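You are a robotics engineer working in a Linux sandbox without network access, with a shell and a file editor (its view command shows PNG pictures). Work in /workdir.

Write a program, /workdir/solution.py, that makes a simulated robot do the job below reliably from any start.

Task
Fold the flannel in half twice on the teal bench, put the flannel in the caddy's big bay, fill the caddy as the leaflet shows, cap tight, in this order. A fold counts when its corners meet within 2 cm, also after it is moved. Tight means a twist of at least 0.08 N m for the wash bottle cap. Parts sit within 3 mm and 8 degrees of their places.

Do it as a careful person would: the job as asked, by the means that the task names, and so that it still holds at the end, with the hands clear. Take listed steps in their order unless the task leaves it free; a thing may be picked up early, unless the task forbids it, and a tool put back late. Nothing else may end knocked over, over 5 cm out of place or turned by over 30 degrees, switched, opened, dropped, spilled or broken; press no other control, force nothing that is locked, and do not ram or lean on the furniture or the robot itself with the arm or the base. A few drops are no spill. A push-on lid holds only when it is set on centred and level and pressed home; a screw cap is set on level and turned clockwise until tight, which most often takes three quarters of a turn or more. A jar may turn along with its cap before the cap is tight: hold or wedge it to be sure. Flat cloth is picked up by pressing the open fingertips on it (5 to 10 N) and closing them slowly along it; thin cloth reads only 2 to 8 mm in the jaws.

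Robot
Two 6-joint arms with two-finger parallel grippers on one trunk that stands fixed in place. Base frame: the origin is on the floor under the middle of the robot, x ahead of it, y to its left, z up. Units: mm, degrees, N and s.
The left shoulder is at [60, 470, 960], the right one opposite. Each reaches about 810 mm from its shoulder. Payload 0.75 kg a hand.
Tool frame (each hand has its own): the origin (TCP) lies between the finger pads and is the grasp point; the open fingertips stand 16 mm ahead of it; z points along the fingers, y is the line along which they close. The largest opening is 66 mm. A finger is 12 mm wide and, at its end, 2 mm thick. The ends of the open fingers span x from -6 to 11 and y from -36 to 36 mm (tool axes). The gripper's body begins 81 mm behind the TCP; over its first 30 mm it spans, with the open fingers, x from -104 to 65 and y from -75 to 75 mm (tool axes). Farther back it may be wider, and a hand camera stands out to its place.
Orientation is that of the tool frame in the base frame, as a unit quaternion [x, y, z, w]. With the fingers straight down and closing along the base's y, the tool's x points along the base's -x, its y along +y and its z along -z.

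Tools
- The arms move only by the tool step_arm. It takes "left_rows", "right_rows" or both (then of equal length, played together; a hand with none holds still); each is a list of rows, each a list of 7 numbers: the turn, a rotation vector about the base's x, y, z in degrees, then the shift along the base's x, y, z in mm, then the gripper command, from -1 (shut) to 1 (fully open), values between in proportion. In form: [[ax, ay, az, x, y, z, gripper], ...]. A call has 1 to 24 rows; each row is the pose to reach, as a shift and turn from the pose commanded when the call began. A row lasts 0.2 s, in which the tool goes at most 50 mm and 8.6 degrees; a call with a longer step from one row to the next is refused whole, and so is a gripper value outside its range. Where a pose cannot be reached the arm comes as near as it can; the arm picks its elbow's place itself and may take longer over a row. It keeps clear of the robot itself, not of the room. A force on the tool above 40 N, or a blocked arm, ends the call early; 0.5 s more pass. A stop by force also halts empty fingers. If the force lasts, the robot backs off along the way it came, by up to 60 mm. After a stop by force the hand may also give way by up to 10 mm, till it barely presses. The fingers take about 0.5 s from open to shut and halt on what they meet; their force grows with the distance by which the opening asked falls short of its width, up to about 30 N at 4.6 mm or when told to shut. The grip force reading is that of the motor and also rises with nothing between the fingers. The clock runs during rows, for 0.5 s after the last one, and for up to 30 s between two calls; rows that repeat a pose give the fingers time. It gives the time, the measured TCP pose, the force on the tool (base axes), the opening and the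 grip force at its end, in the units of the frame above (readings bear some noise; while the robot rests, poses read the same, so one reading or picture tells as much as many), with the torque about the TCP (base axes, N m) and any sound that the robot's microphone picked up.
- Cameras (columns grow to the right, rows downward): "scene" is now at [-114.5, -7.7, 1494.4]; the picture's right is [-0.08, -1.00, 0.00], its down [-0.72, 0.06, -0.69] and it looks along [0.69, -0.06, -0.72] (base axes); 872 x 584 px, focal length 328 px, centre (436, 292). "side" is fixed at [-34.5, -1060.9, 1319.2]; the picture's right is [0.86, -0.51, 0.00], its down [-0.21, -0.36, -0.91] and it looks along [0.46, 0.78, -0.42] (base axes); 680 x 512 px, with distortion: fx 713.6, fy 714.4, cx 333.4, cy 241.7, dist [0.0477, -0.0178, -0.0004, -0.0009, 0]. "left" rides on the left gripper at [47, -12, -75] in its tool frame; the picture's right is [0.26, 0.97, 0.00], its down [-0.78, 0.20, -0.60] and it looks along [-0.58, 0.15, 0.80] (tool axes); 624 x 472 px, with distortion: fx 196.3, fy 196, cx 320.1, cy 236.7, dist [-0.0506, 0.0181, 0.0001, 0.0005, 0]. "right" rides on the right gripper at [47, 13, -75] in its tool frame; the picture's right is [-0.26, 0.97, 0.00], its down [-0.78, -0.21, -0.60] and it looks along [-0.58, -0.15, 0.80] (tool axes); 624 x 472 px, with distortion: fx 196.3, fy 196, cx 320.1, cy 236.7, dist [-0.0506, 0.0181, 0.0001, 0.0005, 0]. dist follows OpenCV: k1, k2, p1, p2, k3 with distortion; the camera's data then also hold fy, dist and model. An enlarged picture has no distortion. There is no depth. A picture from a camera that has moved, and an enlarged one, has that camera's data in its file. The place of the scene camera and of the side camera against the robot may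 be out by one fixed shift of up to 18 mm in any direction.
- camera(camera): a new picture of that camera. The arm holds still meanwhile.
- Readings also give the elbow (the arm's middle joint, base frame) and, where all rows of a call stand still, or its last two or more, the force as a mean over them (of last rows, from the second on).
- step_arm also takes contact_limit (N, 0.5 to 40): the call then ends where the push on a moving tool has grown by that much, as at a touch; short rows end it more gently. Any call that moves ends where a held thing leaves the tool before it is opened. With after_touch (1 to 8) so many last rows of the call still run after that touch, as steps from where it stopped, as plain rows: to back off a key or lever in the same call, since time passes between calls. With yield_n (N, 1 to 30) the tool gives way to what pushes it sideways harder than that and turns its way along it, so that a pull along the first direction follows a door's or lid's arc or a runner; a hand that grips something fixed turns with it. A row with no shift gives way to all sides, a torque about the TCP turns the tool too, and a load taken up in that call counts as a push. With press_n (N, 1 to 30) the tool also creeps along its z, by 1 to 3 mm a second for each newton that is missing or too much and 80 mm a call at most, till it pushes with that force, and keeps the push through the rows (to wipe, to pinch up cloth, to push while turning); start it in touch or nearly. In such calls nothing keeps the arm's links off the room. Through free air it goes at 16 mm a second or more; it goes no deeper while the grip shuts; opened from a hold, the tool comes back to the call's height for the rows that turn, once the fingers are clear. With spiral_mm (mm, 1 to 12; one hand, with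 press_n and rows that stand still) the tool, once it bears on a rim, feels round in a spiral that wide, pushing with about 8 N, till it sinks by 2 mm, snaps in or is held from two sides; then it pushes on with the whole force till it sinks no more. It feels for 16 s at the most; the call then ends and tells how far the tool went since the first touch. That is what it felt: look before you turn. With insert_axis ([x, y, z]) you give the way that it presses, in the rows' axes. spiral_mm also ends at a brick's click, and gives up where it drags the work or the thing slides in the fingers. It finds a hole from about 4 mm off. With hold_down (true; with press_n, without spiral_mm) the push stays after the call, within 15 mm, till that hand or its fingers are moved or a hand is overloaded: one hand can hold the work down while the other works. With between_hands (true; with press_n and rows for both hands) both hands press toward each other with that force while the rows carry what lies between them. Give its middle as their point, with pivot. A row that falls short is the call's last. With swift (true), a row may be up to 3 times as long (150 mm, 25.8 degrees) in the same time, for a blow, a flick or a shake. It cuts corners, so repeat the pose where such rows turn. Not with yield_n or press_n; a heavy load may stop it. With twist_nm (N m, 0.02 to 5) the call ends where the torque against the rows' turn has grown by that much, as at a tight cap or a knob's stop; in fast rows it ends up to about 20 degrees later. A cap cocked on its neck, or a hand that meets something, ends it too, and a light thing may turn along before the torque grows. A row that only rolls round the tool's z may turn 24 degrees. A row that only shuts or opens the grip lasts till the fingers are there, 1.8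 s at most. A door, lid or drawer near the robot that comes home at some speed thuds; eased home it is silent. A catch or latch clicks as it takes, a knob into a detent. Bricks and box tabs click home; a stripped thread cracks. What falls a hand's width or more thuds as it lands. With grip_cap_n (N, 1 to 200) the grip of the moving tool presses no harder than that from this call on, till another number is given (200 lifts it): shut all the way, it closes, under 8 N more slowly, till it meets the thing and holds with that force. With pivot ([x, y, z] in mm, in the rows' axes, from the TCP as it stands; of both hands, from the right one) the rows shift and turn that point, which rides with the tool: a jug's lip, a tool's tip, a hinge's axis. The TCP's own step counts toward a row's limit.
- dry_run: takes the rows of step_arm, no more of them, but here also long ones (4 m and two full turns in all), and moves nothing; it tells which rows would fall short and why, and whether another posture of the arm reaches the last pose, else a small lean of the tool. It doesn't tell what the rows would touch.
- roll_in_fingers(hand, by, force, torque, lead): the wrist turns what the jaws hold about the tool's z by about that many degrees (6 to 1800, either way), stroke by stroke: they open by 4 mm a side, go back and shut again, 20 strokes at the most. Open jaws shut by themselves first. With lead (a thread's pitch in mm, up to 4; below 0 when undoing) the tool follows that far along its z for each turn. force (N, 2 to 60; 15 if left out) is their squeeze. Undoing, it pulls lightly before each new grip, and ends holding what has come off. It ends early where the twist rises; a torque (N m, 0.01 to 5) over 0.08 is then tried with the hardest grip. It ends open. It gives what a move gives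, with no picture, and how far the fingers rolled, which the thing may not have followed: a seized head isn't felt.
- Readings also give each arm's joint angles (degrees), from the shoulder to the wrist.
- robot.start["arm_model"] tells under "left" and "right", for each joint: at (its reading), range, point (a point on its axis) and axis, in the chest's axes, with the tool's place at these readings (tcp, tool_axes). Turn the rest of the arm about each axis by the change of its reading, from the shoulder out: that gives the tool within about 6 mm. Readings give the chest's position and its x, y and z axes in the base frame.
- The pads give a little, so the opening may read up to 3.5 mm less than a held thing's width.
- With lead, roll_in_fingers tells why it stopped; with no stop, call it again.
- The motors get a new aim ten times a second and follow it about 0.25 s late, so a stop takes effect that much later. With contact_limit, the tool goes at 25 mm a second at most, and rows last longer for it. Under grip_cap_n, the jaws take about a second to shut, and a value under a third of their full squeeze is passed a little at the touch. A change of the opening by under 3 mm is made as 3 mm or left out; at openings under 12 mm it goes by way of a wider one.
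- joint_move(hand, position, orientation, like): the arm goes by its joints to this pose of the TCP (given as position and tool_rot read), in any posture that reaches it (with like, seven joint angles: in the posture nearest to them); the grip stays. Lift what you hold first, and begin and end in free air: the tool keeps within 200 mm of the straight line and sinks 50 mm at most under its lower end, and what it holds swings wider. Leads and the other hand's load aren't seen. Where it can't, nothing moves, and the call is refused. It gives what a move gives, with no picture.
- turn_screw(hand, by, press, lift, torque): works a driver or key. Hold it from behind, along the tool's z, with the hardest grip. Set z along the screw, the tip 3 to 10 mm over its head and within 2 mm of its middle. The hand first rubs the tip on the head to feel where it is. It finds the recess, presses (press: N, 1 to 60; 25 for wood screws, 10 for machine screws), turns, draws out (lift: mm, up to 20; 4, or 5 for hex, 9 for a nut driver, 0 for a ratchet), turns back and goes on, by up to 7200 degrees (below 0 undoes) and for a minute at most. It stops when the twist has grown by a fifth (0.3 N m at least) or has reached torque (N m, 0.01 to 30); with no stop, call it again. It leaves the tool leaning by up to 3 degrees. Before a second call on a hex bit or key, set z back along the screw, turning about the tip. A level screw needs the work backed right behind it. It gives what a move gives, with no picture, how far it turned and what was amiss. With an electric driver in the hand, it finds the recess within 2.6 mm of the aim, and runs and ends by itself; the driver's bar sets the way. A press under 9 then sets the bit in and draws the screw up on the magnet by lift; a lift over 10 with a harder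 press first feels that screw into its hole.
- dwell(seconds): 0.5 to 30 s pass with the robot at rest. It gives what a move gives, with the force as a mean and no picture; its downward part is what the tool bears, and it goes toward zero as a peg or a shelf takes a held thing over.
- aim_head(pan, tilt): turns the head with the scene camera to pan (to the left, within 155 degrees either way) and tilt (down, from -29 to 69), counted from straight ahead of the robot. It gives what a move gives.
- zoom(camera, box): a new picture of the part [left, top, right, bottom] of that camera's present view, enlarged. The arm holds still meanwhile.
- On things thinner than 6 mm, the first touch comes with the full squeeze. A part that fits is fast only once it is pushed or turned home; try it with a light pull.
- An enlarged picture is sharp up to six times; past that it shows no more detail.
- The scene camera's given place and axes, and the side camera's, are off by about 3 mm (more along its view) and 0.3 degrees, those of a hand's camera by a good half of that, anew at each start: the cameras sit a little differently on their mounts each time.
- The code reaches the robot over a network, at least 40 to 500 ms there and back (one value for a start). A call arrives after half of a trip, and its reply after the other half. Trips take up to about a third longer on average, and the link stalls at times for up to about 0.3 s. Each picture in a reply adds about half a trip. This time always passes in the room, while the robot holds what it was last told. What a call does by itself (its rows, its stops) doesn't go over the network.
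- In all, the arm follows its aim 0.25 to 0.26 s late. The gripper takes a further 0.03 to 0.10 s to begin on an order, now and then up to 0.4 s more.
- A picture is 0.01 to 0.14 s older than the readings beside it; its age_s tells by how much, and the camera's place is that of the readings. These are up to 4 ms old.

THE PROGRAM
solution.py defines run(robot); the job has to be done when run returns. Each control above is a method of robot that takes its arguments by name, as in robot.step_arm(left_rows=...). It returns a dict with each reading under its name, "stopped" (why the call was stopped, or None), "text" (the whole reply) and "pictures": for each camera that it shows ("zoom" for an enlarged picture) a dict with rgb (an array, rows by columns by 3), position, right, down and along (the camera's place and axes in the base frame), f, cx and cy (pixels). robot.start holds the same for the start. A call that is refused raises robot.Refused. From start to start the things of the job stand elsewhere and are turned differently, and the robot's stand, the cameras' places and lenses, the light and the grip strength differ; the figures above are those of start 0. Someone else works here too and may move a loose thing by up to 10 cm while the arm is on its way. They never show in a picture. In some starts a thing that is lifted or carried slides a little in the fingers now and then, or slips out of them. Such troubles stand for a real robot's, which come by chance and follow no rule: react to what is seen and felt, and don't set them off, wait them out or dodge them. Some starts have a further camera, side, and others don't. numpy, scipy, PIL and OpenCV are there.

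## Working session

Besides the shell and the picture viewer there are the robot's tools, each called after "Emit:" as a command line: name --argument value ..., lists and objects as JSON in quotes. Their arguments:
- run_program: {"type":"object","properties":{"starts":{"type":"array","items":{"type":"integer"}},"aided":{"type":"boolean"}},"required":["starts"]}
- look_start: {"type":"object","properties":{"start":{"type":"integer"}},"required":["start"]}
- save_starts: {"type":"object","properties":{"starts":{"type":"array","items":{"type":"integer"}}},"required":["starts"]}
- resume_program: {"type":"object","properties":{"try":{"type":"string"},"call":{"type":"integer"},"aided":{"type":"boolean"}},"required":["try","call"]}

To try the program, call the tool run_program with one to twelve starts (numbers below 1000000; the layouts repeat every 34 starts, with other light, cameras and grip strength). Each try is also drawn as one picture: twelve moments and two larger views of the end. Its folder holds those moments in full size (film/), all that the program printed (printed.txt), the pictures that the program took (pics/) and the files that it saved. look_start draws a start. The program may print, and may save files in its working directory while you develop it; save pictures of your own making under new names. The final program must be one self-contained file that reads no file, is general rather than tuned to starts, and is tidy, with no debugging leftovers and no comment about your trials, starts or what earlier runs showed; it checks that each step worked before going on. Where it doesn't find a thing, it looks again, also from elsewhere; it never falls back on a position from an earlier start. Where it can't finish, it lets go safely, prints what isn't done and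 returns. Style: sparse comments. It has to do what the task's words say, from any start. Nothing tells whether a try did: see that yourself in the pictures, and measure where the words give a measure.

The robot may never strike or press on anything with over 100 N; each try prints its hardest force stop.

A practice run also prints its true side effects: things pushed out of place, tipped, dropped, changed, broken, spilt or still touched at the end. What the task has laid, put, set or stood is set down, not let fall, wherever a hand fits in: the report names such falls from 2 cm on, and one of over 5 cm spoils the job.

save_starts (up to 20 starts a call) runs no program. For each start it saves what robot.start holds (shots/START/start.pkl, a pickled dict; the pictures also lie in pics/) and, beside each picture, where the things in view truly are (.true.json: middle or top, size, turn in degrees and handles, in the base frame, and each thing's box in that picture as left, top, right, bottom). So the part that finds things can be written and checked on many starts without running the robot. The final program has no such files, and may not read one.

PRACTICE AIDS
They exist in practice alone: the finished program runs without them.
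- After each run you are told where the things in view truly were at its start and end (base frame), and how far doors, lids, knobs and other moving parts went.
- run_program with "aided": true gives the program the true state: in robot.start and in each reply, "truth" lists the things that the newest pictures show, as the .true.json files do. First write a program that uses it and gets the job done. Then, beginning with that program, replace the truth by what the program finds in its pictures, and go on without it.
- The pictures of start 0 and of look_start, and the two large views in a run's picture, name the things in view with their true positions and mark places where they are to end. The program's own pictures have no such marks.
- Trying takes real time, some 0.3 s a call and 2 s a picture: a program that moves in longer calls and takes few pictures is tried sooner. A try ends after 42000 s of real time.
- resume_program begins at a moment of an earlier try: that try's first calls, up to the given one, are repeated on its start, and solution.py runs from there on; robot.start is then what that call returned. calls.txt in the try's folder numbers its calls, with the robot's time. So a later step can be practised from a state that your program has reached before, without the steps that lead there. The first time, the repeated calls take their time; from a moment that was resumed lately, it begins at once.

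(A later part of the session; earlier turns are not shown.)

```bash
cd /workdir && cat src/b_arm.py src/y_job.py src/z_main.py
```

```text
# ---------------------------------------------------------------- arms

JOINTS = [0, 1, 3, 4, 5, 6]
LINKS, REACH = 606.0, 597.0
WRIST = 200.0
TIP = 16.0
OPEN = 66.0
STIFFNESS = vec(250e3, 500e3, 400e3, 60e3, 150e3, 20e3)
# Unknowns of an arm: joint zeros, foot shift and turn, camera mount shift and turn, sag.
DOUBT = np.r_[[2 * DEG] * 6, 11, 11, 5, [0.35 * DEG] * 3, [0.5] * 3, [0.25 * DEG] * 3, [0.3 * DEG] * 2]


class Arm:
    """One arm, moved in the bench's frame. It learns how its readings differ from where it truly is."""

    def __init__(self, robot, side):
        self.robot, self.side, self.reply = robot, side, robot.start
        model = robot.start["arm_model"][side]
        chest = np.array(robot.start["chest position"], float)
        self.home = np.radians(model["at"])[JOINTS]
        self.limits = np.radians(model["range"])[JOINTS]
        self.limits[2, 0] = 19 * DEG
        self.points = np.array(model["point"], float)[JOINTS] + chest
        self.axes = unit(np.array(model["axis"], float)[JOINTS])
        self.tool = pose(np.array(model["tcp"]) + chest, square_up(np.array(model["tool_axes"]).T))
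        self.shoulder = self.points[1]
        self.error = np.zeros(len(DOUBT))
        self.error_cov = np.diag(DOUBT ** 2)
        self.sightings = []
        self.grip = 1.0
        self.take(robot.start)
        self.wide = View(robot.start["pictures"][side])
        self.mounts, self.lenses = [inv(self.read) @ self.wide.told], []
        self.lens = self.mounts[0]
        self.find_fingers(self.wide)
        self.rest()

    def _chain(self, q):
        R, t = np.eye(3), np.zeros(3)
        points, axes = np.zeros((6, 3)), np.zeros((6, 3))
        for j in range(6):
            points[j], axes[j] = R @ self.points[j] + t, R @ self.axes[j]
            turn = rot(axes[j] * (q[j] - self.home[j]))
            R, t = turn @ R, turn @ (t - points[j]) + points[j]
        T = pose(t, R) @ self.tool
        return T, np.r_[np.cross(axes, T[:3, 3] - points).T, axes.T], points

    def _true(self, q, error=None):
        e = self.error if error is None else error
        T, J, points = self._chain(q)
        out = [norm((points[4] - points[j])[:2]) / 500 for j in (1, 2)]
        T, J, _ = self._chain(q + e[:6] + np.r_[0, e[18:20] * out, 0, 0, 0])
        foot = pose(self.shoulder + e[6:9], rot(e[9:12])) @ pose(-self.shoulder)
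        return foot @ T, J

    def _solve(self, T, q, forward):
        """The joint angles, on from q, that come nearest to this pose."""
        (low, high), tried = self.limits.T, []
        for _ in range(30):
            now, J = forward(q)[:2]
            miss = gap(T, now) * vec(1, 1, 1, 200, 200, 200)
            tried.append((norm(miss), q))
            if norm(miss) < 0.01:
                break
            J = J * vec(1, 1, 1, 200, 200, 200)[:, None]
            for _ in range(3):
                step = np.linalg.solve(J.T @ J + 4 * np.eye(6), J.T @ miss)
                blocked = (q <= low) & (step < 0) | (q >= high) & (step > 0)
                if not blocked.any():
                    break
                J[:, blocked] = 0
            q = np.clip(q + step * 0.4 / max(np.abs(step).max(), 0.4), low, high)
        return min(tried, key=lambda pair: pair[0])[1]

    def take(self, reply):
        self.reply = reply
        x, y, z, w = unit(self.value("tool_rot"))
        R = rot(unit(vec(x, y, z)) * 2 * np.arctan2(norm(vec(x, y, z)), w))
        self.read = pose(self.value("position"), R)
        self.q = self._solve(self.read, np.radians(self.value("joint angles"))[JOINTS], self._chain)

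    def value(self, name):
        return np.array(self.reply[f"{self.side}_{name}"], float)

    @property
    def T(self):
        return self._true(self.q)[0] @ inv(self._chain(self.q)[0]) @ self.read

    @property
    def facing(self):
        return facing_of(self.aim)

    @property
    def roll(self):
        return wrap(self.facing - self.bearing(self.aim[:3, 3]))

    @property
    def width(self):
        return float(self.value("width"))

    def stretch(self, T):
        """How far beyond reach this tool pose lies (negative: within). Low down, the shoulder's range shortens it."""
        to = apply(T, (0, 0, -WRIST)) - self.shoulder - self.error[6:9]
        kink = 77.2 * DEG - self.limits[1, 1] - self.error[1] - np.arcsin(to[2] / norm(to))
        return norm(to) - min(REACH, LINKS * np.cos(max(kink, 0)))

    def bend(self, T):
        """By how many degrees the wrist is bent in this tool pose: in all, and downward."""
        to = apply(T, (0, 0, -WRIST)) - self.shoulder
        rise = np.arcsin(to[2] / norm(to)) - np.arccos(min(norm(to) / LINKS, 1))
        along, under = (T[:3, 2] @ (toward(heading(to)) * np.cos(a) + UP * np.sin(a)) for a in (rise, rise - np.pi / 2))
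        return np.degrees(np.arccos(along)), np.degrees(np.arctan2(under, along))

    def bearing(self, p):
        return heading(np.asarray(p)[:2] - self.shoulder[:2])

    # Seeing

    def _camera(self, q, error):
        return self._true(q, error)[0] @ self.lens @ pose(error[12:15], rot(error[15:18]))

    def _camera_slopes(self, q):
        T = self._camera(q, self.error)
        return T, np.stack([gap(self._camera(q, self.error + d), T) / d.sum()
                            for d in np.diag(DOUBT * 0.01)], 1)

    def camera_cov(self):
        H = self._camera_slopes(self.q)[1]
        return H @ self.error_cov @ H.T + spread(0.5, 0.15)

    def placed(self, view):
        view.tool = self.T
        view.T = view.tool @ self.lens @ pose(self.error[12:15], rot(self.error[15:18]))
        return view

    def look(self, around=None):
        """A picture from the hand, enlarged about these points if any are given."""
        if around is None:
            picture = self.robot.camera(camera=self.side)["pictures"][self.side]
        else:
            box = self.placed(copy.copy(self.wide)).box_about(around)
            picture = self.robot.zoom(camera=self.side, box=box)["pictures"]["zoom"]
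        view = View(picture)
        self.mounts = self.mounts[-30:] + [inv(self.read) @ view.told]
        self.read = view.told @ inv(mean_pose(self.mounts))
        self.q = self._solve(self.read, self.q, self._chain)
        self.placed(view)
        for side in (-1, 1):
            for part in FINGER:
                view.hide(apply(view.tool, (part + vec(0, self.width / 2, 0)) * vec(1, side, 1)))
        return view

    def find_fingers(self, view):
        lens = fit_fingers(view, mean_pose(self.mounts), self.width)
        if lens is not None:
            self.lenses.append(lens)
            self.lens = mean_pose(self.lenses)

    def learn(self, camera, cov):
        """Takes in that the camera, at the present joint readings, truly stands at this pose."""
        self.sightings.append((self.q.copy(), camera, np.linalg.inv(cov + spread(0.3, 0.08))))
        for _ in range(3):
            A, b = np.diag(DOUBT ** -2), -self.error / DOUBT ** 2
            for q, seen, weight in self.sightings:
                T, H = self._camera_slopes(q)
                miss = gap(seen, T)
                weight = weight / (1 + (miss @ weight @ miss / 60 if _ else 0))
                A, b = A + H.T @ weight @ H, b + H.T @ weight @ miss
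            self.error_cov = np.linalg.inv(A)
            self.error = self.error + self.error_cov @ b
        self.aim = self._true(self.goal)[0]

    # Moving

    def _lead(self, q):
        """How far each joint's command has to lead it: by its sag, by its friction on the side it moves to,
        and by what it gives under the tool's downward push."""
        T, J, points = self._chain(q)
        out = norm(((T[:3, 3] + points[4]) / 2 - self.shoulder)[:2])
        low = vec(-0.32, 0.1 - 0.0042 * out, -0.92, -0.04, -0.17, -0.2)
        high = vec(0.3, 0.28 - 0.0014 * out, -0.14, 0.08, 0.12, 0.25)
        return ((high + low) + self.trend * (high - low)) / 2 * DEG + self.bias - self.push * J[2] / STIFFNESS

    def rest(self):
        """Takes the arm to be held just where it is, as it is after a stop."""
        self.trend, self.bias, self.push, self.adrift = np.zeros(6), np.zeros(6), 0.0, True
        self.command, self.aim, self.goal = self._chain(self.q + self._lead(self.q))[0], self.T, self.q

    def sync(self):
        """In free air: sets the commanded pose outright, if a stop has left it unknown."""
        if not self.adrift:
            return
        self.rest()
        T = self.command
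        half = rotvec_of(T[:3, :3]) / 2
        quaternion = np.r_[unit(half) * np.sin(norm(half)), np.cos(norm(half))]
        try:
            self.take(self.robot.joint_move(hand=self.side, position=T[:3, 3].tolist(), orientation=quaternion.tolist(),
                                             like=self.value("joint angles").tolist()))
        except self.robot.Refused:
            return
        self.aim, self.goal, self.adrift = self.T, self.q, False

    def commands(self, path, trim=False):
        """The commands that take the tool along these poses. With trim, the last move's miss is made up for."""
        q, commands = self.q, []
        if path[-1][2, 3] > self.aim[2, 3] + 8:
            self.push = 0.0
        for T in path:
            goal = self._solve(T, q, self._true)
            trend = np.clip(self.trend + (goal - q) / (0.08 * DEG), -1, 1)
            if trim and not commands:
                gain = np.where(trend * self.trend > 0, 1.0, 0.55) * vec(0.7, 0.7, 0.65, 0.45, 0.45, 0.45)
                self.bias = np.clip(self.bias + gain * (self.goal - q), -1.5 * DEG, 1.5 * DEG)
            self.bias = self.bias * np.exp(-np.abs(goal - q).max() / (40 * DEG))
            q, self.trend = goal, trend
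            commands.append(self.holding(q))
        self.aim, self.goal = path[-1], q
        return commands

    def holding(self, q):
        aim = q + self._lead(q)
        aim[2] = max(aim[2], 15 * DEG)
        return self._chain(aim)[0]

    def follow(self, path, width=None, trim=False, **options):
        """Plays tool poses, one a row."""
        play({self: (self.commands(path, trim), self.grip_for(width))}, **options)

    def grip_for(self, width):
        return self.grip if width is None else np.clip(np.asarray(width) / 33 - 1, -1, 1)

    def go(self, *stops, **options):
        go({self: stops}, **options)

    def raised(self, T, height):
        """T lifted to at least this height over the bench, and drawn in if it has to be."""
        T = shifted(T, UP * max(BENCH + height - T[2, 3], 0))
        while self.stretch(T) > 0:
            T = shifted(T, -2 * toward(self.bearing(T[:3, 3])))
        return T

    def arc(self, start, end, step=130.0):
        """Poses from start to end on an arc about the shoulder, so as to stay within reach and not wind the wrist up."""
        def unswung(T):
            way = self.bearing(T[:3, 3])
            turn = rot(UP * -way * DEG)
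            roll = wrap(facing_of(T) - way)
            return vec(way, roll), pose(turn @ (T[:3, 3] - self.shoulder), rot(UP * -roll * DEG) @ turn @ T[:3, :3])

        (a, A), (b, B) = unswung(start), unswung(end)
        count = int(max(norm(end[:3, 3] - start[:3, 3]), 3 * abs(b - a)[1], 200 * norm(gap(B, A)[3:])) / step) + 1
        poses = []
        for s in np.linspace(0, 1, count + 1):
            (way, roll), T = (a + (b - a) * s) * DEG, nudged(A, gap(B, A) * s)
            poses.append(self.raised(pose(self.shoulder + rot(UP * way) @ T[:3, 3], rot(UP * (way + roll)) @ T[:3, :3]), -99))
        return poses[:-1] + [end]

    def swing(self, T, speed=230.0, **options):
        self.go(*self.arc(self.aim, T)[1:], speed=speed, **options)

    def settle(self, T, point=(0, 0, 0), within=0.8, depth=1.2, turn=1.0, tries=6):
        """Corrects the pose until this point of the tool lies so near to where T would have it."""
        for left in range(tries, -1, -1):
            now = self.T
            miss, twist = apply(T, point) - apply(now, point), gap(T, now)[3:]
            near = norm(miss[:2]) <= within and abs(miss[2]) <= depth and norm(twist) <= turn * DEG
            note('   settle', miss, twist / DEG)  #dev
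            if near or not left:
                return near
            R = rot(twist * np.clip(2 * norm(twist) / (turn * DEG) - 1, 0, 1)) @ now[:3, :3]
            miss[2] *= np.clip(2 * abs(miss[2]) / depth - 1, 0, 1)
            goal = pose(apply(now, point) + miss - R @ np.asarray(point, float), R)
            self.follow([goal], trim=True)

    def set_width(self, width, rows=1, **options):
        set_widths([self], width, rows, **options)


def play(moves, **options):
    """Sends commanded poses and grips, the same number for each arm."""
    arms = list(moves)
    count = len(moves[arms[0]][0])
    rows = {arm: [] for arm in arms}
    last = {arm: arm.command for arm in arms}
    for k in range(count):
        steps = {arm: gap(moves[arm][0][k], last[arm]) for arm in arms}
        parts = int(max(max(norm(d[:3]) / 49, norm(d[3:]) / (8.4 * DEG)) for d in steps.values())) + 1
        for arm in arms:
            grip = np.broadcast_to(moves[arm][1], count)[k]
            rows[arm] += [(nudged(last[arm], steps[arm] * (i + 1) / parts), grip) for i in range(parts)]
            last[arm] = moves[arm][0][k]
    for first in range(0, len(rows[arms[0]]), 24):
        call = {}
        for arm in arms:
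            batch = [(gap(T, arm.command), grip) for T, grip in rows[arm][first:first + 24]]
            call[f"{arm.side}_rows"] = [[float(v) for v in (*np.degrees(d[3:]), *d[:3], grip)] for d, grip in batch]
        reply = arms[0].robot.step_arm(**call, **options)
        stop = reply["stopped"] or next((name for name in reply if "out of reach" in name), None)
        for arm in arms:
            arm.take(reply)
            arm.command, arm.grip = rows[arm][first:first + 24][-1]
            if norm(gap(arm.command, arm.read) * vec(1, 1, 1, 200, 200, 200)) > 70:
                stop = stop or f"the {arm.side} hand did not get there"
        if stop:
            for arm in arms:
                arm.rest()
            raise Stopped(stop)


def go(stops, speed=200.0, width=None, trim=False, **options):
    """Moves each arm in straight lines through its tool poses, in step, easing out at the last."""
    paths = {arm: [arm.aim] for arm in stops}
    legs = list(zip(*stops.values()))
    for leg in legs:
        steps = {arm: gap(T, paths[arm][-1]) for arm, T in zip(stops, leg)}
        shift, turn = (max(norm(d[part]) for d in steps.values()) for part in (slice(3), slice(3, 6)))
        count = int(max(shift / (0.2 * speed), turn / (min(7.5, speed / 15) * DEG))) + 1
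        shares = np.arange(1, count + 1) / count
        if leg is legs[-1] and max(shift, 200 * turn) / count > 10:
            shares = np.r_[shares[:-1], 1 - 0.4 / count, 1 - 0.12 / count, 1 - 0.02 / count, 1]
        for arm, path in paths.items():
            path += [nudged(path[-1], steps[arm] * s) for s in shares]
    play({arm: (arm.commands(path[1:], trim), arm.grip_for(width)) for arm, path in paths.items()}, **options)


def set_widths(arms, width, rows=1, **options):
    """Moves the fingers, over so many rows, with the arms still."""
    play({arm: ([arm.command] * rows, np.linspace(arm.grip, arm.grip_for(width), rows + 1)[1:])
          for arm in arms}, **options)
# ---------------------------------------------------------------- the job

class Job(Folding):
    def steps(self):
        return [("make out the bench", self.get_ready), ("fold the flannel twice", self.fold_twice),
                ("put it in the big bay", self.stow), ("fill the caddy", self.fill), ("screw the cap on tight", self.cap_bottle)]

    def attempt(self, step):
        """Runs a step. Returns what kept it from working, if anything did."""
        try:
            step()
        except (Trouble, self.robot.Refused, ValueError, np.linalg.LinAlgError) as trouble:
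            note('TROUBLE', traceback.format_exc())  #dev
            return trouble
        return None

    def do(self, steps):
        for k, (_, step) in enumerate(steps):
            trouble = self.attempt(step)
            if trouble:
                print(f"Not done: {'; '.join(name for name, _ in steps[k:])} ({trouble})")
                break
        for step in (self.unload, self.let_be, self.park_both):
            self.attempt(step)
def run(robot):
    job = Job(robot)
    job.do(job.steps())
```

```bash
cd /workdir && cat src/p_parts.py src/m_bench.py
```

```text
# ---------------------------------------------------------------- the parts

PAD = vec(3.5, 0, 11)
# The ways to hold each kind: height of the pads, width, whether it is round there, squeeze, and a cost.
HOLDS = {
    "weight": [(29, 28, True, 30, 0)],
    "adapter": [(9.5, 38, True, 20, 0)],
    "stylus brush": [(27.5, 24.6, True, 15, 0)],
    "velvet brush": [(22, 34, False, 20, 0)],
    "bottle": [(48, 36, False, 15, 0), (72, 16, True, 20, 35)],
    "cap": [(9.5, 27, True, 12, 0)],
}
# The leaflet's steps: part, its place and turn in the caddy, and the height of what it has to pass over.
SEATS = [("weight", SHORT_PEG, 0, 30.5), ("adapter", TALL_PEG, 0, 42.5), ("adapter", TALL_PEG + 18 * UP, 0, 42.5),
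         ("stylus brush", SOCKET, 0, 28), ("velvet brush", LONG_FRAME, 90, RIM), ("bottle", SQUARE_FRAME, 0, 28)]
CAP_ON, CAP_TRAVEL = 73.0, 6.0


class Part:
    def __init__(self, name):
        self.name, self.T, self.seat, self.fallen = name, None, None, False

    @property
    def kind(self):
        return KINDS[self.name]


class Parts(Bench):
    """Finds the loose parts and moves them with the right hand."""

    def __init__(self, robot):
        super().__init__(robot)
        self.parts = [Part(name) for name in KINDS for _ in range(2 if name == "adapter" else 1)]
        self.load = None

    def known(self, but=None):
        for part in self.parts:
            if part.seat is not None:
                part.T = self.caddy @ part.seat
        return [part for part in self.parts if part.T is not None and part is not but]

    def solids(self, but=None):
        room = [Solid(flat_pose(self.right.error[6] - 115, 0), 300, 700, -100, 95),
                Solid(self.leaflet @ pose((87, 0, 0)), 90, 214, 0, 310)]
        return room + caddy_solids(self.caddy) + [s for part in self.known(but) for s in part_solids(part.kind, part.T)]

    # Finding

    def take_stock(self, view, low, high):
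        """Brings the places of the loose parts up to date from a view of the bench within these bounds."""
        view = copy.copy(view)
        view.hide(apply(self.caddy, box_corners((-165, -103, 0), (165, 103, RIM))), 1)
        view.hide(apply(self.leaflet, PAGE * (1, 0.98, 1)), 0)
        for part in self.known():
            if part.seat is not None:
                view.hide(apply(part.T, part.kind.points), 2)
        for name, kind in KINDS.items():
            loose = [part for part in self.parts if part.name == name and part.seat is None]
            hits = spot_parts(view, kind, low, high) if loose else []
            if kind.turn < 180 and any(part.fallen for part in loose):
                hits += spot_parts(view, kind, low, high, lying=True, most=3)
            for score, fit in sorted(hits, key=lambda hit: -hit[0] - 1.5 * hit[1].share):
                if loose and view.sees(view.project(apply(fit.T, kind.middle)), 0):
                    note('  stock', name, score, fit.share, fit.count, fit.T[:3, 3], fit.T[:3, 2])  #dev
                    part = min(loose, key=lambda part: 25 if part.T is None else norm((part.T - fit.T)[:2, 3]))
                    loose.remove(part)
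                    part.T = shifted(fit.T, UP * (BENCH - apply(fit.T, kind.points)[:, 2].min()))
                    view.hide(apply(fit.T, kind.points), 2)

    def outlooks(self, near=None):
        """Views of the bench, with their bounds: from the hand about a place, from the head, then from all over."""
        arm = self.right
        low, high = self.area + vec(-220, -520, 0), self.area + vec(330, -40, 0)
        spots = [low + (high - low) * vec(a, b, 0) for a, b in ((0.6, 0.75), (0.25, 0.75), (0.25, 0.3), (0.7, 0.3))]
        for spot in ([] if near is None else [near]) + [None] + spots + [self.caddy[:3, 3]]:
            if spot is None:
                self.park(arm)
                yield self.scene(box_corners(low, high + 40 * UP)), low, high
                continue
            way, far = arm.bearing(spot), norm((spot - arm.shoulder)[:2])
            p = arm.shoulder + toward(way) * np.clip(far + 55, 260, 570)
            self.travel(hand_pose(vec(*p[:2], BENCH + 160), way, np.clip((far - 480) / 6, 0, 40)), width=OPEN)
            yield arm.look(np.r_[ring(150, 0), ring(110, 70)] + vec(*spot[:2], BENCH)), spot - 150, spot + 150

    def search(self, wanted, near=None):
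        """Looks about until these parts are found. Returns whether they are."""
        for view, low, high in self.outlooks(near):
            keep_view(view, what='search', low=low, high=high)  #dev
            self.take_stock(view, low, high)
            if all(part.T is not None for part in wanted):
                return True
        return False

    def closely(self, part, doubt, view=None):
        """The pose of a part that is about where it is thought to be, as the hand sees it; else None."""
        view = view or self.right.look(widened(apply(part.T, part.kind.box), 18 + doubt))
        for other in self.known(part):
            if norm(apply(other.T, other.kind.middle) - view.eye) < norm(apply(part.T, part.kind.middle) - view.eye):
                view.hide(apply(other.T, other.kind.points))
        fit, score, guess = max(((*locate(view, part.kind, T, standing_doubt(part.kind, T, doubt, 2, 1.5 * doubt)), T)
                                 for T in part.kind.either_way(part.T)), key=lambda hit: hit[0].share)
        note('  closely', part.name, score, fit.share, fit.count, gap(fit.T, part.T) / vec(1, 1, 1, DEG, DEG, DEG))  #dev
        keep_view(view, what='closely', name=part.name, T=fit.T, guess=part.T)  #dev
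        return as_level_as(fit.T, guess) if fit.share > 0.5 and score > np.interp(fit.share, (0.6, 0.8), (0.35, 0.1)) else None

    def in_hand(self, part, view, held):
        """The pose of the held part in the tool frame, or None if it is not seen there."""
        guess = view.tool @ held
        axes = lever(guess[:3, 3] - apply(view.tool, PAD)) @ np.kron(np.eye(2), view.tool[:3, :3])
        for doubt in ((1, 0.4, 1.5, 0.8, 1.2, 0.8), (4, 0.6, 4, 2, 8, 3)):
            fit, score = locate(view, part.kind, guess, axes @ np.diag(doubt * vec(1, 1, 1, DEG, DEG, DEG)))
            note('  in hand', part.name, score, fit.share, fit.count, gap(inv(view.tool) @ fit.T, held) / vec(1, 1, 1, DEG, DEG, DEG))  #dev
            keep_view(view, what='held', name=part.name, T=fit.T, guess=guess)  #dev
            if fit.share > 0.58 and fit.count > 30:
                return inv(view.tool) @ fit.T
        return None

    def caddy_in(self, view):
        """The caddy's pose as this view from the hand shows it."""
        for part in self.known():
            view.hide(apply(part.T, part.kind.points), 4)
        view.hide(apply(self.caddy, box_corners((-22, -93, 10), (155, 93, 24))))
        sigma = vec(2, 2, 2, 0.3 * DEG, 0.3 * DEG, 0.5 * DEG)
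        fit = fit_caddy(view, self.caddy, np.diag(sigma ** 2))
        note('  caddy', fit.share, fit.count, gap(fit.T, self.caddy) / vec(1, 1, 1, DEG, DEG, DEG))  #dev
        if fit.share < 0.55 or fit.count < 60:
            return None
        self.caddy = flat_pose(*fit.T[:2, 3], heading(fit.T[:3, 0]))
        return fit.T

    # Planning

    def awkwardness(self, T):
        """A cost of this pose for the right arm; infinite if it is out of its range."""
        arm = self.right
        roll = abs(wrap(facing_of(T) - arm.bearing(T[:3, 3])))
        stretch, (bend, down) = arm.stretch(T), arm.bend(T)
        if stretch > -3 or roll > 125 or bend > 115 or down < 0:
            return np.inf
        return roll / 15 + max(0, stretch + 25) / 4 + max(0, 22 - bend)

    def grasps(self, part):
        """Ways to take a part, cheapest first: cost, tool pose in the part's frame, hold."""
        ways = []
        for hold in HOLDS[part.name]:
            height, _, is_round, _, cost = hold
            if lies(part.T):
                foot = heading(-part.T[:3, 2])
                poses = [(lean / 10, inv(part.T) @ hand_pose(apply(part.T, UP * (height + 1.5)), foot + turn, lean, foot))
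                         for turn in (0, 180) for lean in (45, 38, 52, 0)]
            else:
                poses = [(abs(lean) / 2 + 2 * abs(side) + 40 * bool(side),
                          hand_pose((0, 0, height + abs(lean) / 20), facing, lean) @ pose(R=rot((side * DEG, 0, 0))))
                         for facing in range(0, 360, 15 if is_round else part.kind.turn)
                         for lean in (0, 8, 16, 23, 30, 36, 42, 48, -8, -16)
                         for side in ((0,) if is_round else (0, -10, 10, -20, 20, -30, 30))]
            ways += [(cost + more + self.awkwardness(part.T @ G @ pose(-PAD)), G @ pose(-PAD), hold) for more, G in poses]
        ways = [way for way in ways if way[0] < np.inf]
        solids = self.solids(part)
        for hold in HOLDS[part.name]:
            chosen = [k for k, way in enumerate(ways) if way[2] is hold]
            if chosen:
                poses = [part.T @ ways[k][1] @ pose((0, 0, -back)) for k in chosen for back in (0, 25)]
                room = clearance(poses, hand_points(min(hold[1] + 18, OPEN)), solids).reshape(-1, 2).min(1)
                for k, free in zip(chosen, room):
                    ways[k] = (ways[k][0] + crowding(free), *ways[k][1:])
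        return sorted((way for way in ways if way[0] < np.inf), key=lambda way: way[0])

    def placings(self, part, held, width, target):
        """The cheapest way to have the held part at this pose, or at one that looks the same: cost and pose."""
        turns = [target @ flat_pose(0, 0, yaw, 0) for yaw in range(0, 360, part.kind.turn or 15)]
        poses = [T @ inv(held) for T in turns]
        costs = [self.awkwardness(T) + self.awkwardness(shifted(T, 40 * UP)) if T[2, 2] < -0.55 else np.inf for T in poses]
        room = clearance(poses, hand_points(width + 10), self.solids(part))
        return min(((cost / 2 + crowding(free), T) for cost, free, T in zip(costs, room, turns)), key=lambda way: way[0])

    def travel(self, T, load=None, arm=None, **options):
        """Takes a hand up, over everything and down to T. load: points of what it holds, in its frame."""
        arm = arm or self.right
        arm.sync()
        points = hand_points(arm.width) if load is None else np.r_[hand_points(arm.width), load]
        solids = self.solids() + [Solid(flat_pose(0, 0), 2000, 2000, -100, 20 if load is not None else 85)]
        for height in range(0, 260, 10):
            ends = [arm.raised(end, height) for end in (arm.aim, T)]
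            way = arm.arc(*ends, 25)
            if clearance(way, points, solids).min() >= 14:
                break
        arm.go(ends[0], *arm.arc(*ends)[1:], T, **options)

    # Handling

    def still_fits(self, part, G, doubt):
        """Brings the part's pose up to date from close by. Returns whether the planned grasp of it is still good."""
        planned, part.T = part.T, self.closely(part, doubt)
        if part.T is None or norm(gap(part.T, planned) * vec(1, 1, 0, 0, 0, 40)) > 15:
            return False
        return self.right.stretch(part.T @ G) < 0

    def pick(self, part, target, near=None):
        """Takes a part so that it can be brought to the target. The load is then: part, pose in the hand, hold."""
        arm = self.right
        for _ in range(6):
            if part.T is None and not self.search([part], near):
                raise Trouble(f"the {part.name} was not found")
            ways = self.grasps(part)
            if not ways:
                raise Trouble(f"there is no way to take the {part.name}")
            cost, G, hold = min(((cost + min(self.placings(part, inv(G), hold[1], target)[0], 100), G, hold)
                                 for cost, G, hold in ways[:25]), key=lambda way: way[0])
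            note('pick', part.name, cost, 'tilt', 180 - tilt_of(G), 'facing', facing_of(part.T @ G), hold)  #dev
            opening, near = min(hold[1] + 18, OPEN), apply(part.T, part.kind.middle)
            above = max(part.kind.height - hold[0], 15 * lies(part.T)) + 14
            self.travel(part.T @ G @ pose((0, 0, -above - 30)), width=opening)
            if not self.still_fits(part, G, 6):
                continue
            arm.go(part.T @ G @ pose((0, 0, -above)), speed=80, trim=True)
            if not self.still_fits(part, G, 2):
                continue
            arm.go(part.T @ G, speed=50, trim=True)
            arm.settle(part.T @ G, PAD, within=1.2, depth=1.5, turn=2.0, tries=4)
            held = inv(arm.T) @ part.T
            arm.set_width(hold[1] + 5)
            arm.set_width(0, grip_cap_n=hold[3])
            note('  gripped', arm.width, float(arm.value('grasp_force')), gap(held, inv(G))[:3])  #dev
            if abs(arm.width - hold[1] + 1) < 4:
                self.load, part.T = (part, shifted(held, vec(0, -apply(held, UP * hold[0])[1], 0)), hold), None
                return
            self.let_go(part, hold)
        raise Trouble(f"the {part.name} could not be picked up")

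    def let_go(self, part, hold):
        arm, self.load = self.right, None
        arm.set_width(min(hold[1] + 9, OPEN), 2)
        arm.go(arm.aim @ pose((0, 0, -(part.kind.height - hold[0] + 25))), speed=60)

    def held_now(self, part, held, around):
        """Looks at the held part and at these points. Returns the view, and the part's pose in the hand."""
        arm = self.right
        view = arm.look(np.r_[apply(arm.T @ held, widened(part.kind.box, 8)), around])
        seen = self.in_hand(part, view, held)
        if seen is None and arm.width < 10:
            raise Stopped("the fingers hold nothing")
        held = held if seen is None else seen
        view.hide(apply(view.tool @ held, part.kind.points), 5)
        return view, held

    def insert(self, part, held, hold, seat, top):
        """Brings the held part over its seat, lowers it and lets go once it has gone in; else sets it down."""
        arm = self.right
        cost, target = self.placings(part, held, hold[1], self.caddy @ seat)
        if cost == np.inf or not hold[2] and abs(held[1, 2]) > 0.1:
            return self.set_down(part, held, hold)
        seat = inv(self.caddy) @ target
        over = top - seat[2, 3]
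        self.travel(shifted(target, UP * (over + 12)) @ inv(held), apply(held, part.kind.points[::7]), speed=130)
        for _ in range(5):
            view, held = self.held_now(part, held, apply(target, ring(80, 0)))
            caddy = self.caddy_in(view)
            if caddy is None:
                caddy = self.regain_caddy(part, held)
                self.travel(shifted(caddy @ seat, UP * (over + 12)) @ inv(held), apply(held, part.kind.points[::7]))
            target = caddy @ seat
            foot, ready = held[:3, 3], shifted(target, UP * (over + 3)) @ inv(held)
            arm.go(ready, speed=40, trim=True)
            arm.settle(ready, foot, within=1.0, depth=1.5, turn=1.2)
            if norm((apply(arm.T, foot) - target[:3, 3])[:2]) > 4:
                continue
            arm.go(shifted(target, UP * max(over - 8, -1)) @ inv(held), speed=25, trim=True)
            note('  entered', apply(arm.T, foot) - target[:3, 3], over, arm.value('wrist_force'))  #dev
            if apply(arm.T, foot)[2] - target[2, 3] < over - 4:
                arm.go(shifted(target, -2 * UP) @ inv(held), speed=35)
                note('  down', apply(arm.T, foot) - target[:3, 3], arm.value('wrist_force'))  #dev
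                if np.abs(apply(arm.T, foot) - target[:3, 3]).max() < 4:
                    part.seat = seat
                    return self.let_go(part, hold)
            arm.go(shifted(target, UP * (over + 7)) @ inv(held), speed=40)
        self.set_down(part, held, hold)

    def regain_caddy(self, part, held):
        """With a part in the hand: finds the caddy again in a wide view, or else with the scene camera."""
        view = self.right.look()
        view.hide(apply(view.tool @ held, part.kind.points), 5)
        caddy = self.caddy_in(view)
        if caddy is None:
            self.find_caddy()
        return self.caddy if caddy is None else caddy

    def set_down(self, part, held, hold):
        """Puts the held part on a free place of the bench where it is easy to take up again."""
        arm, kind, solids = self.right, part.kind, self.solids(part)
        spots = self.area + lattice((-120, -350, 0), (160, -170, 0), 20)
        room = np.min([solid.distance(spots + 10 * UP) for solid in solids], 0)
        spot = spots[np.argmax(np.minimum(room, 90) - abs(np.linalg.norm((spots - arm.shoulder)[:, :2], axis=1) - 400) / 8)]
        rest = np.eye(4)
        if lies(arm.T @ held):
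            up = (arm.T @ held)[2, :3]
            rest = kind.on_side @ pose(R=rot(UP * (180 - heading(up)) * DEG))
        turns = [flat_pose(*spot[:2], arm.bearing(spot) + yaw) @ rest for yaw in range(-180, 180, 15)]
        room = clearance([T @ inv(held) for T in turns], hand_points(hold[1] + 10), solids)
        again = [self.awkwardness(hand_pose(spot, heading(-T[:3, 2]), 45 * lies(T))) for T in turns]
        target = turns[np.argmin([self.awkwardness(T @ inv(held)) + min(crowding(free), 500) + min(cost, 100) * lies(T)
                                  for T, free, cost in zip(turns, room, again)])]
        note('set down', part.name, spot)  #dev
        self.travel(shifted(target, 20 * UP) @ inv(held), apply(held, kind.points[::7]), speed=130)
        held = self.held_now(part, held, ring(50, 0) + spot)[1]
        arm.go(shifted(target, 6 * UP) @ inv(held), speed=40, trim=True)
        arm.go(shifted(target, -2 * UP) @ inv(held), speed=25, trim=True)
        part.T, part.fallen = target, True
        self.let_go(part, hold)

    def unload(self):
        if self.load:
            self.rise(self.right, self.right.aim[2, 3] - BENCH + 35)
            self.set_down(*self.load)

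    def seated(self, part):
        """How far over its seat the part is seen to stand; None if it is not seen there."""
        self.known()
        view = self.right.look(np.r_[apply(part.T, part.kind.box), apply(self.caddy @ part.seat, ring(80, 0))])
        caddy = self.caddy_in(copy.copy(view))
        part.T = (self.caddy if caddy is None else caddy) @ part.seat
        planned, seen = part.T, self.closely(part, 2, view)
        if seen is None or norm((seen - planned)[:2, 3]) > 3:
            return None
        return seen[2, 3] - planned[2, 3]

    def put(self, name, seat, top):
        """Puts a part of this kind in a seat of the caddy, and sees that it is there."""
        arm, near = self.right, None
        part = min((part for part in self.parts if part.name == name and part.seat is None), key=lambda part: part.T is None)
        for _ in range(8):
            try:
                self.unload()
                self.pick(part, self.caddy @ seat, near)
                arm.go(arm.raised(arm.aim, arm.aim[2, 3] - BENCH + 15), speed=50)
                self.insert(*self.load, seat, top)
            except Stopped as stop:
                note('STOPPED', name, stop)  #dev
                if not self.load or arm.width < 10:
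                    near, part.T, part.seat, part.fallen = apply(arm.T, PAD), None, None, True
                    self.let_go(part, HOLDS[name][0])
                continue
            if part.seat is not None:
                rise = self.seated(part)
                note('SEATED', name, rise)  #dev
                if rise is not None and -6 < rise < 3.5:
                    return part
                part.seat = None
        raise Trouble(f"the {name} could not be put in its place")

    # The cap

    def about(self, cap, roll):
        middle = apply(cap.T, 8 * UP)
        return hand_pose(middle, self.right.bearing(middle) + roll) @ pose((-1.5, 0, -PAD[2]))

    def twist(self, cap, by, step):
        """Grips the cap from above and turns it clockwise. Returns whether it resisted."""
        arm, resisted = self.right, False
        turns = np.arange(by / 2, -by / 2 - 0.1, -step)
        arm.go(*(self.about(cap, turn) for turn in np.linspace(arm.roll, turns[0], 4)[1:]), width=42, speed=120)
        arm.settle(self.about(cap, turns[0]), PAD, within=1.0, depth=1.5, turn=1.2)
        arm.set_width(32)
        arm.set_width(0, grip_cap_n=17)
        try:
            if abs(arm.width - 25.5) < 3:
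                arm.follow([self.about(cap, turn) for turn in turns[1:]], twist_nm=0.12)
        except Stopped as stop:
            resisted = "torque" in str(stop)
        note('  twist', by, resisted, turns[0] - arm.roll, arm.width, arm.value('wrist_torque'), arm.value('wrist_force'))  #dev
        arm.set_width(42)
        arm.sync()
        return resisted

    def unhooked(self, cap):
        """How high the cap stands. One that is caught on a fingertip comes free as the loose jaws roll round it."""
        arm, low = self.right, cap.T
        for roll in (40, 60, 80, None):
            rise = self.seated(cap)
            if rise is not None or roll is None:
                return rise
            cap.T = low
            arm.set_width(31)
            arm.go(self.about(cap, arm.roll + roll * np.sign(0.5 - arm.roll)), speed=60)
            arm.set_width(42, 2)

    def screw_down(self, cap):
        """Turns the cap until it is down on the bottle and twice in a row resists the twist."""
        arm = self.right
        self.known()
        arm.go(hand_pose(apply(cap.T, 45 * UP), arm.facing), width=42, speed=80)
        rise, stops = self.seated(cap), 0
        for _ in range(14):
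            if rise is None or stops == 2:
                break
            cap.T = shifted(cap.T, rise * UP)
            stops = stops + 1 if self.twist(cap, *((45, 2.5) if stops else (230, 4.8))) else 0
            rise = self.unhooked(cap)
            note('CAP', rise, stops, [(t['yaw'], t['foot_top_z'][0], t['centre']) for n in ('wash bottle cap', 'record wash bottle') for t in true_thing(self.robot, n)])  #dev
        arm.go(shifted(arm.aim, 40 * UP), speed=60)
        return stops == 2 and rise is not None and rise < -CAP_TRAVEL / 2

    def fill(self):
        self.search(self.parts)
        for name, at, yaw, top in SEATS:
            self.put(name, pose(at) @ flat_pose(0, 0, yaw, 0), top)
            checkpoint(self, 'part%d' % sum(p.seat is not None for p in self.parts))  #dev

    def cap_bottle(self):
        bottle = next(part for part in self.parts if part.name == "bottle")
        cap = self.put("cap", bottle.seat @ pose((0, 0, CAP_ON)), FLOOR + bottle.kind.height)
        checkpoint(self, 'capon')  #dev
        if not self.screw_down(cap):
            raise Trouble("the cap is not screwed tight")


def crowding(free):
    return np.inf if free < 2.5 else max(0, 12 - free) ** 2 / 3
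# ---------------------------------------------------------------- getting to know the bench

class Bench:
    """The two arms and the scene camera, brought into one frame by way of the caddy."""

    def __init__(self, robot):
        self.robot = robot
        self.hands = self.left, self.right = Arm(robot, "left"), Arm(robot, "right")
        self.scene_fix = np.eye(4)
        self.caddy = self.area = self.leaflet = None

    def scene(self, around=None):
        """A scene picture, enlarged about these points if any are given."""
        if around is None:
            view = self.wide = View(self.robot.camera(camera="scene")["pictures"]["scene"])
        else:
            self.wide.T = self.scene_fix @ self.wide.told
            view = View(self.robot.zoom(camera="scene", box=self.wide.box_about(around))["pictures"]["zoom"])
        view.T = self.scene_fix @ view.told
        return view

    def rise(self, arm, height):
        if arm.aim[2, 3] < BENCH + height - 10:
            arm.go(arm.raised(arm.aim, height))
        arm.sync()

    def park(self, arm):
        side = np.sign(arm.shoulder[1])
        target = hand_pose(arm.shoulder + vec(270, -20 * side, 80), 0)
        self.rise(arm, 170)
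        if norm(gap(target, arm.T)[:3]) > 40:
            arm.swing(target)

    def park_both(self):
        for arm in self.hands:
            self.park(arm)

    def find_caddy(self):
        """Finds the caddy with the scene camera; the first sight of it fixes that camera's place."""
        self.park_both()
        for pan, tilt in ((-4, 49), (-4, 58), (-25, 49), (20, 49), (-4, 40)):
            first = self.caddy is None
            doubt = vec(12, 12, 11, 0.35 * DEG, 0.35 * DEG, 2 * DEG) if first else vec(8, 8, 1, 0.2 * DEG, 0.2 * DEG, 2 * DEG)
            self.robot.aim_head(pan=pan, tilt=tilt)
            score, rough = spot_caddy(self.scene())
            if score < 0.25:
                continue
            fit = fit_caddy(self.scene(apply(rough, OUTLINE * 1.12)), rough, np.diag(doubt ** 2))
            note('survey', score, fit.share, fit.count, fit.T[:3, 3], rotvec_of(fit.T[:3, :3]) / DEG)  #dev
            if fit.share > (0.55 if first else 0.4):
                self.caddy = flat_pose(*fit.T[:2, 3], heading(fit.T[:3, 0]))
                if first:
                    self.scene_fix, self.area = self.caddy @ inv(fit.T), self.caddy[:3, 3].copy()
                    self.wide.T = self.scene_fix @ self.wide.told
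                if self.leaflet is None:
                    self.leaflet = spot_leaflet(self.wide, self.caddy)
                if self.leaflet is not None:
                    return
        raise Trouble("the caddy and its leaflet were not found")

    def follow_caddy(self, view):
        """Brings the caddy's place up to date from a scene view, or else looks for it anew."""
        fit = fit_caddy(view, self.caddy, np.diag(vec(4, 4, 1, 0.2 * DEG, 0.2 * DEG, 1.5 * DEG) ** 2))
        note('follow', fit.share, fit.count, gap(fit.T, self.caddy) / vec(1, 1, 1, DEG, DEG, DEG))  #dev
        if fit.share < 0.55:
            return self.find_caddy()
        self.caddy = flat_pose(*fit.T[:2, 3], heading(fit.T[:3, 0]))

    def sight(self, arm, view):
        """Corrects an arm's model, and the view, by the caddy in its picture."""
        M = lever(self.caddy[:3, 3] - view.eye)
        fit = fit_caddy(view, self.caddy, M @ arm.camera_cov() @ M.T)
        camera = self.caddy @ inv(fit.T) @ view.T
        note('sight', arm.side, fit.share, fit.count, gap(camera, view.T) / vec(1, 1, 1, DEG, DEG, DEG))  #dev
        if fit.share < 0.55 or fit.count < 120:
            return False
        M = lever(view.eye - self.caddy[:3, 3])
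        arm.learn(camera, M @ np.linalg.inv(fit.info + 1e-6 * np.eye(6)) @ M.T)
        view.T = camera
        return True

    def calibrate(self, arm):
        middle = apply(self.caddy, (-30, 0, 0))
        way, far = arm.bearing(middle), norm((middle - arm.shoulder)[:2])
        good = 0
        for swing, back, height, turn, lean in ((0, 140, 190, 0, 0), (16, 170, 140, 25, 0), (-16, 60, 140, -25, 20),
                                                (0, 230, 130, 0, 25), (8, 40, 150, 45, -8), (-8, 120, 220, -10, 0)):
            p = arm.shoulder + toward(way + swing) * min(far - back, 540 + 2 * lean)
            p[2] = BENCH + height
            facing = heading(middle - p)
            arm.swing(hand_pose(p, way + np.clip(wrap(facing - way) + turn, -70, 70), lean, way + swing))
            view = arm.look()
            arm.find_fingers(view)
            good += self.sight(arm, view)
            if good == 5:
                break
        return good >= 3

    def get_ready(self):
        self.find_caddy()
        for arm in self.hands:
            for _ in range(3):
                if self.calibrate(arm):
                    break
                self.find_caddy()
            else:
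                raise Trouble(f"the {arm.side} hand could not make out the caddy")
            self.park(arm)
        checkpoint(self, 'cal')  #dev
```

```bash
cd /workdir && cat dev/harness.py exp/all.py exp/f8.py; ls exp | tr '\n' ' '; cat exp/r5.py exp/r6.py; cat dev/nt.sh; cat dev/corners.py
```

```text
# ---- dev harness (never in the final file)
import pickle, time, base64, zlib, traceback
np.set_printoptions(linewidth=200, suppress=True, precision=2)
_NOTES = []
class Logged:
    def __init__(s, robot, first=0):
        s._r = robot; s.n = first; s.start = robot.start; s.Refused = robot.Refused; s.log = [(first, 'start', {}, s._slim(robot.start))]
        s.truth = {}; s._truth(robot.start); s.clock = robot.start.get('clock', 0)
    def _truth(s, r):
        t = r.get('truth')
        if t: s.last_truth = t
    def _slim(s, r):
        r = dict(r); r['pictures'] = {k: {a: b for a, b in p.items() if a != 'rgb'} for k, p in (r.get('pictures') or {}).items()}
        return r
    def __getattr__(s, name):
        f = getattr(s._r, name)
        def call(**kw):
            r = f(**kw); s.n += 1; s.log.append((s.n, name, kw, s._slim(r))); s._truth(r); s.clock = r.get('clock', s.clock)
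            if r.get('stopped'): note('STOP', r['stopped'])
            if 'ound' in r.get('text', '') and r.get('sound'): note('SOUND', r.get('sound'))
            return r
        return call
_ROBOT = [None]
def note(*a):
    r = _ROBOT[0]
    line = ('[%d %.0fs] ' % (r.n, r.clock) if r else '') + ' '.join(('%.2f' % x) if isinstance(x, float) else str(x) for x in a)
    _NOTES.append(line)
    if r is None: print(line)
    else:
        with open('notes.txt', 'a') as f: f.write(line + '\n')
KEPT = ('Part', 'Solid', 'Pattern')
def _plain(o):
    if isinstance(o, View): return ('__view__', {k: v for k, v in o.__dict__.items() if k not in ('rgb', 'hidden')})
    if type(o).__name__ in KEPT: return ('__obj__', type(o).__name__, _plain(o.__dict__))
    if isinstance(o, dict): return {k: _plain(v) for k, v in o.items() if k not in ('robot', 'pictures', 'dev_at')}
    if type(o) in (list, tuple): return type(o)(_plain(v) for v in o)
    if type(o).__name__ == 'Arm': return ('__arm__', o.side)
    return o
def checkpoint(job, name):
    if _ROBOT[0] is None: return
    st = dict(call=job.robot.n, job=_plain(job.__dict__), left=_plain(job.left.__dict__), right=_plain(job.right.__dict__))
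    pickle.dump(st, open('ck_%s.pkl' % name, 'wb')); note('CHECKPOINT', name)
def restore(robot, st):
    job = Job.__new__(Job); arms = {side: Arm.__new__(Arm) for side in ('left', 'right')}
    def back(o):
        if type(o) is tuple and len(o) > 1 and isinstance(o[0], str):
            if o[0] == '__arm__': return arms[o[1]]
            if o[0] == '__view__':
                v = View.__new__(View); v.__dict__.update(o[1]); v.hidden = np.zeros(v.size[::-1].astype(int), bool); return v
            if o[0] == '__obj__':
                c = globals()[o[1]]; v = c.__new__(c); v.__dict__.update(back(o[2])); return v
        if isinstance(o, dict): return {k: back(v) for k, v in o.items()}
        if type(o) in (list, tuple): return type(o)(back(v) for v in o)
        return o
    for side, a in arms.items(): a.adrift = False; a.push = 0.0; a.__dict__.update(back(st[side])); a.robot = robot; a.limits[2, 0] = 19 * DEG
    job.__dict__.update(back(st['job'])); job.robot = robot
    job.__dict__.setdefault('area', job.caddy[:3, 3].copy())
    if isinstance(job.leaflet, Solid): job.leaflet = inv(job.leaflet.back) @ pose((-87, 0, 0))
    job.__dict__.setdefault('load', None)
    job.__dict__.setdefault('parts', [Part(name) for name in KINDS for _ in range(2 if name == 'adapter' else 1)])
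    job.__dict__.setdefault('pattern', None); job.hands = job.left, job.right
    for p in job.parts: p.__dict__.setdefault('fallen', False)
    return job
def keep(name, **things):
    pickle.dump(_plain(things), open('%s.pkl' % name, 'wb'))
def keep_view(view, **more):
    if _ROBOT[0] is None: return
    d = dict(view.__dict__); d['hidden'] = zlib.compress(np.packbits(d['hidden']).tobytes()); d['jpg'] = cv2.imencode('.png', d.pop('rgb'))[1]
    pickle.dump(dict(view=('__view__', d), truth=_ROBOT[0].__dict__.get('last_truth'), **_plain(more)), open('view_%03d.pkl' % _ROBOT[0].n, 'wb'))
def true_thing(robot, name):
    return [t for t in robot.__dict__.get('last_truth', []) if t['name'] == name]
def run(robot):
    st = pickle.loads(zlib.decompress(base64.b64decode(STATE))) if STATE else None
    robot = Logged(robot, st['call'] if st else 0); _ROBOT[0] = robot; t0 = time.time()
    try:
        experiment(restore(robot, st) if st else Job(robot))
    except Exception:
        note(traceback.format_exc()); print(traceback.format_exc()[-150:])
    note('END wall', time.time() - t0, 'cpu', time.process_time())
    pickle.dump(robot.log, open('log.pkl', 'wb'))
def tip_height(arm):
    return min(apply(arm.T, (x, y * arm.width / 2, TIP))[2] for x in (-2, 10) for y in (-1, 1)) - BENCH
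def cloth_note(job, view, what, **more):
    keep_view(view, what=what, **more)
    f = true_thing(job.robot, 'flannel'); c = true_thing(job.robot, 'record care caddy')
    if c: job.off = np.r_[job.caddy[:2, 3] - c[0]['centre'][:2], 0]
    if not f: return
    P = np.array(f[0]['own_corners']) + getattr(job, 'off', 0) - UP * BENCH
    D = np.linalg.norm(P[:, None] - P[None], axis=2)
    note('   TRUE', what, np.round(P).astype(int).tolist(), 'top', f[0]['top_z'] - BENCH, 'AB %.0f DC %.0f max %.0f' % (D[0, 3], D[1, 2], D.max()))
def experiment(job):
    job.do(job.steps()[job.caddy is not None:])
    cloth_note(job, job.scene(widened(job.bay[None, :3, 3], 240)), 'packet')
def experiment(job):
    steps = job.steps()
    job.do(steps[job.caddy is not None:3])
all.py c1.py c10.py c2.py c3.py c4.py c5.py c6.py c7.py c8.py c9.py cal.py common.py e1.py e2.py e3.py f1.py f2.py f3.py f4.py f5.py f6.py f7.py f8.py g1.py g2.py h1.py p1.py p2.py p3.py q1.py q2.py q3.py q4.py q5.py q6.py q7.py r1.py r2.py r3.py r4.py r5.py r6.py s1.py v1.py v2.py v3.py v4.py w1.py w2.py w3.py x1.py x2.py x3.py x4.py y1.py y2.py y3.py y4.py def true_corners(job):
    f = true_thing(job.robot, 'flannel')
    return np.array(f[0]['own_corners']) + job.off

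def peek(job, P, what='look'):
    cloth_note(job, job.scene(widened(P, 70)), what)
    R = job.left
    note('   tips vs D', apply(R.T, (4, R.width / 2, TIP)) - true_corners(job)[1], apply(R.T, (4, -R.width / 2, TIP)) - true_corners(job)[1], R.width)

def experiment(job):
    L = job.left
    outline, quarters = job.packet()
    if quarters:
        spot = 62 * toward(30 if quarters > 0 else 100)
        job.slide(outline, flat_pose(*outline.T[:2, 3], np.copysign(90, quarters)), {job.left: spot, job.right: -spot})
        job.let_be()
        job.park_both()
        checkpoint(job, 'round')
        outline, quarters = job.packet()
    yaw = heading(outline.corners[3] - outline.corners[0])
    ahead, out = toward(yaw), toward(yaw + 90)
    for k, (INSIDE, W, CLOSE, DIP) in enumerate(TRIALS):
        A, D, C, B = P = true_corners(job)
        p = D - out * (INSIDE + W / 2) - ahead * 16
        def at(h): return level_pose(L, above(p, h), yaw, 10) @ pose((0, 0, TIP)) @ pose(R=rot((-DIP * DEG, 0, 0))) @ pose((0, 0, -TIP))
        job.travel(at(35), arm=L, width=W)
        L.go(at(18), speed=60, trim=True)
        job.press([L], 14, 4, 2)
        peek(job, P)
        L.set_width(W - CLOSE, 2)
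        peek(job, P)
        cloth_note(job, L.look(widened(P, 50)), 'hand')
        L.go(at(40), speed=60)
        peek(job, P)
TRIALS = [(3, 26, 8, -4), (3, 26, 8, -7), (-3, 32, 12, -7)]
def true_corners(job):
    f = true_thing(job.robot, 'flannel')
    return np.array(f[0]['own_corners']) + job.off

def peek(job, R, P, what='look'):
    cloth_note(job, job.scene(widened(P, 70)), what)
    note('   tip vs D', apply(R.T, (4, 0, TIP)) - true_corners(job)[1], tip_height(R))

def experiment(job):
    L = job.left
    outline, quarters = job.packet()
    yaw = heading(outline.corners[3] - outline.corners[0])
    ahead, out = toward(yaw), toward(yaw + 90)
    A, D, C, B = P = true_corners(job)
    for k, (INSIDE, BACK, DRAG) in enumerate(TRIALS):
        A, D, C, B = P = true_corners(job)
        p = D - out * INSIDE - ahead * BACK
        def at(h, d=0): return level_pose(L, above(p - out * d, h), yaw, 10)
        job.travel(at(35), arm=L, width=0)
        cloth_note(job, L.look(widened(P, 50)), 'hand')
        L.go(at(16), speed=60, trim=True)
        job.press([L], 15, 4, 2)
        peek(job, L, P)
        if DRAG:
            L.go(at(1, DRAG), speed=20)
            peek(job, L, P)
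            cloth_note(job, L.look(widened(P, 50)), 'hand')
        L.go(at(40, DRAG), speed=60)
        peek(job, L, P)
TRIALS = [(2, 20, 11), (16, 12, 0), (2, 20, 11), (16, 12, 0)]
#!/bin/bash
# nt.sh RUN_start [grep -v pattern]
d=$(ls -d /workdir/runs/$(printf %03d $((10#${1%_*})))_start${1#*_})
cat $d/notes.txt | sed 's/^\[\([0-9]*\) [0-9]*s\] */\1 /; s/array(//g; s/[(),]//g; s/  */ /g' | tr -d "'" | grep -Ev "${2:-^zzz}" | grep -Ev '^ |^$' | cut -c1-190
"""corners.py RUN_start ...: true corners relative to B, in the cloth's frame (p: outward along fold-1 direction, q: outward along fold-2 direction, z)"""
from lib import *
import re,ast
for spec in sys.argv[1:]:
    r,s=spec.split('_'); d=run_dir(int(r),int(s)); print('==',spec)
    for f in sorted(glob.glob(d+'/view_*.pkl')):
        k=pickle.load(open(f,'rb'))
        if k.get('what') not in ('flannel','packet','unrolled','pressed','patted','look'): continue
        t=[t for t in k.get('truth') or [] if t['name']=='flannel']
        if not t: continue
        t=t[0]; A,D,C,B=P=np.array(t['own_corners']); c=np.array(t['centre'])
        if norm(A-B)>150: continue
        if norm(B-C)>150:
            q=unit((B-C)*(1,1,0)); p=np.cross(q,UP); p*=np.sign(p@((B+C)/2-c))
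            print(f[-7:-4],'%-9s'%k['what'],'A-B',np.round([(A-B)@p,(A-B)@q,A[2]-B[2]]).astype(int),' D-C',np.round([(D-C)@p,-(D-C)@q,D[2]-C[2]]).astype(int))
        else:
            e=unit((P.mean(0)-c)*(1,1,0)); p=rot(UP*-45*DEG)@e; q=rot(UP*45*DEG)@e
            F=np.array([p,q,UP]); Dm=np.linalg.norm(P[:,None]-P[None],axis=2); D2=np.linalg.norm((P[:,None]-P[None])[...,:2],axis=2)
            print(f[-7:-4],'%-9s'%k['what'],*[n+str(np.round(F@(X-B)).astype(int)).replace('[','[ ').replace('  ',' ').ljust(15) for n,X in zip('ADC',(A,D,C))],'zB %.0f max %.0f (2d %.0f)'%(B[2]-BENCH,Dm.max(),D2.max()))
```

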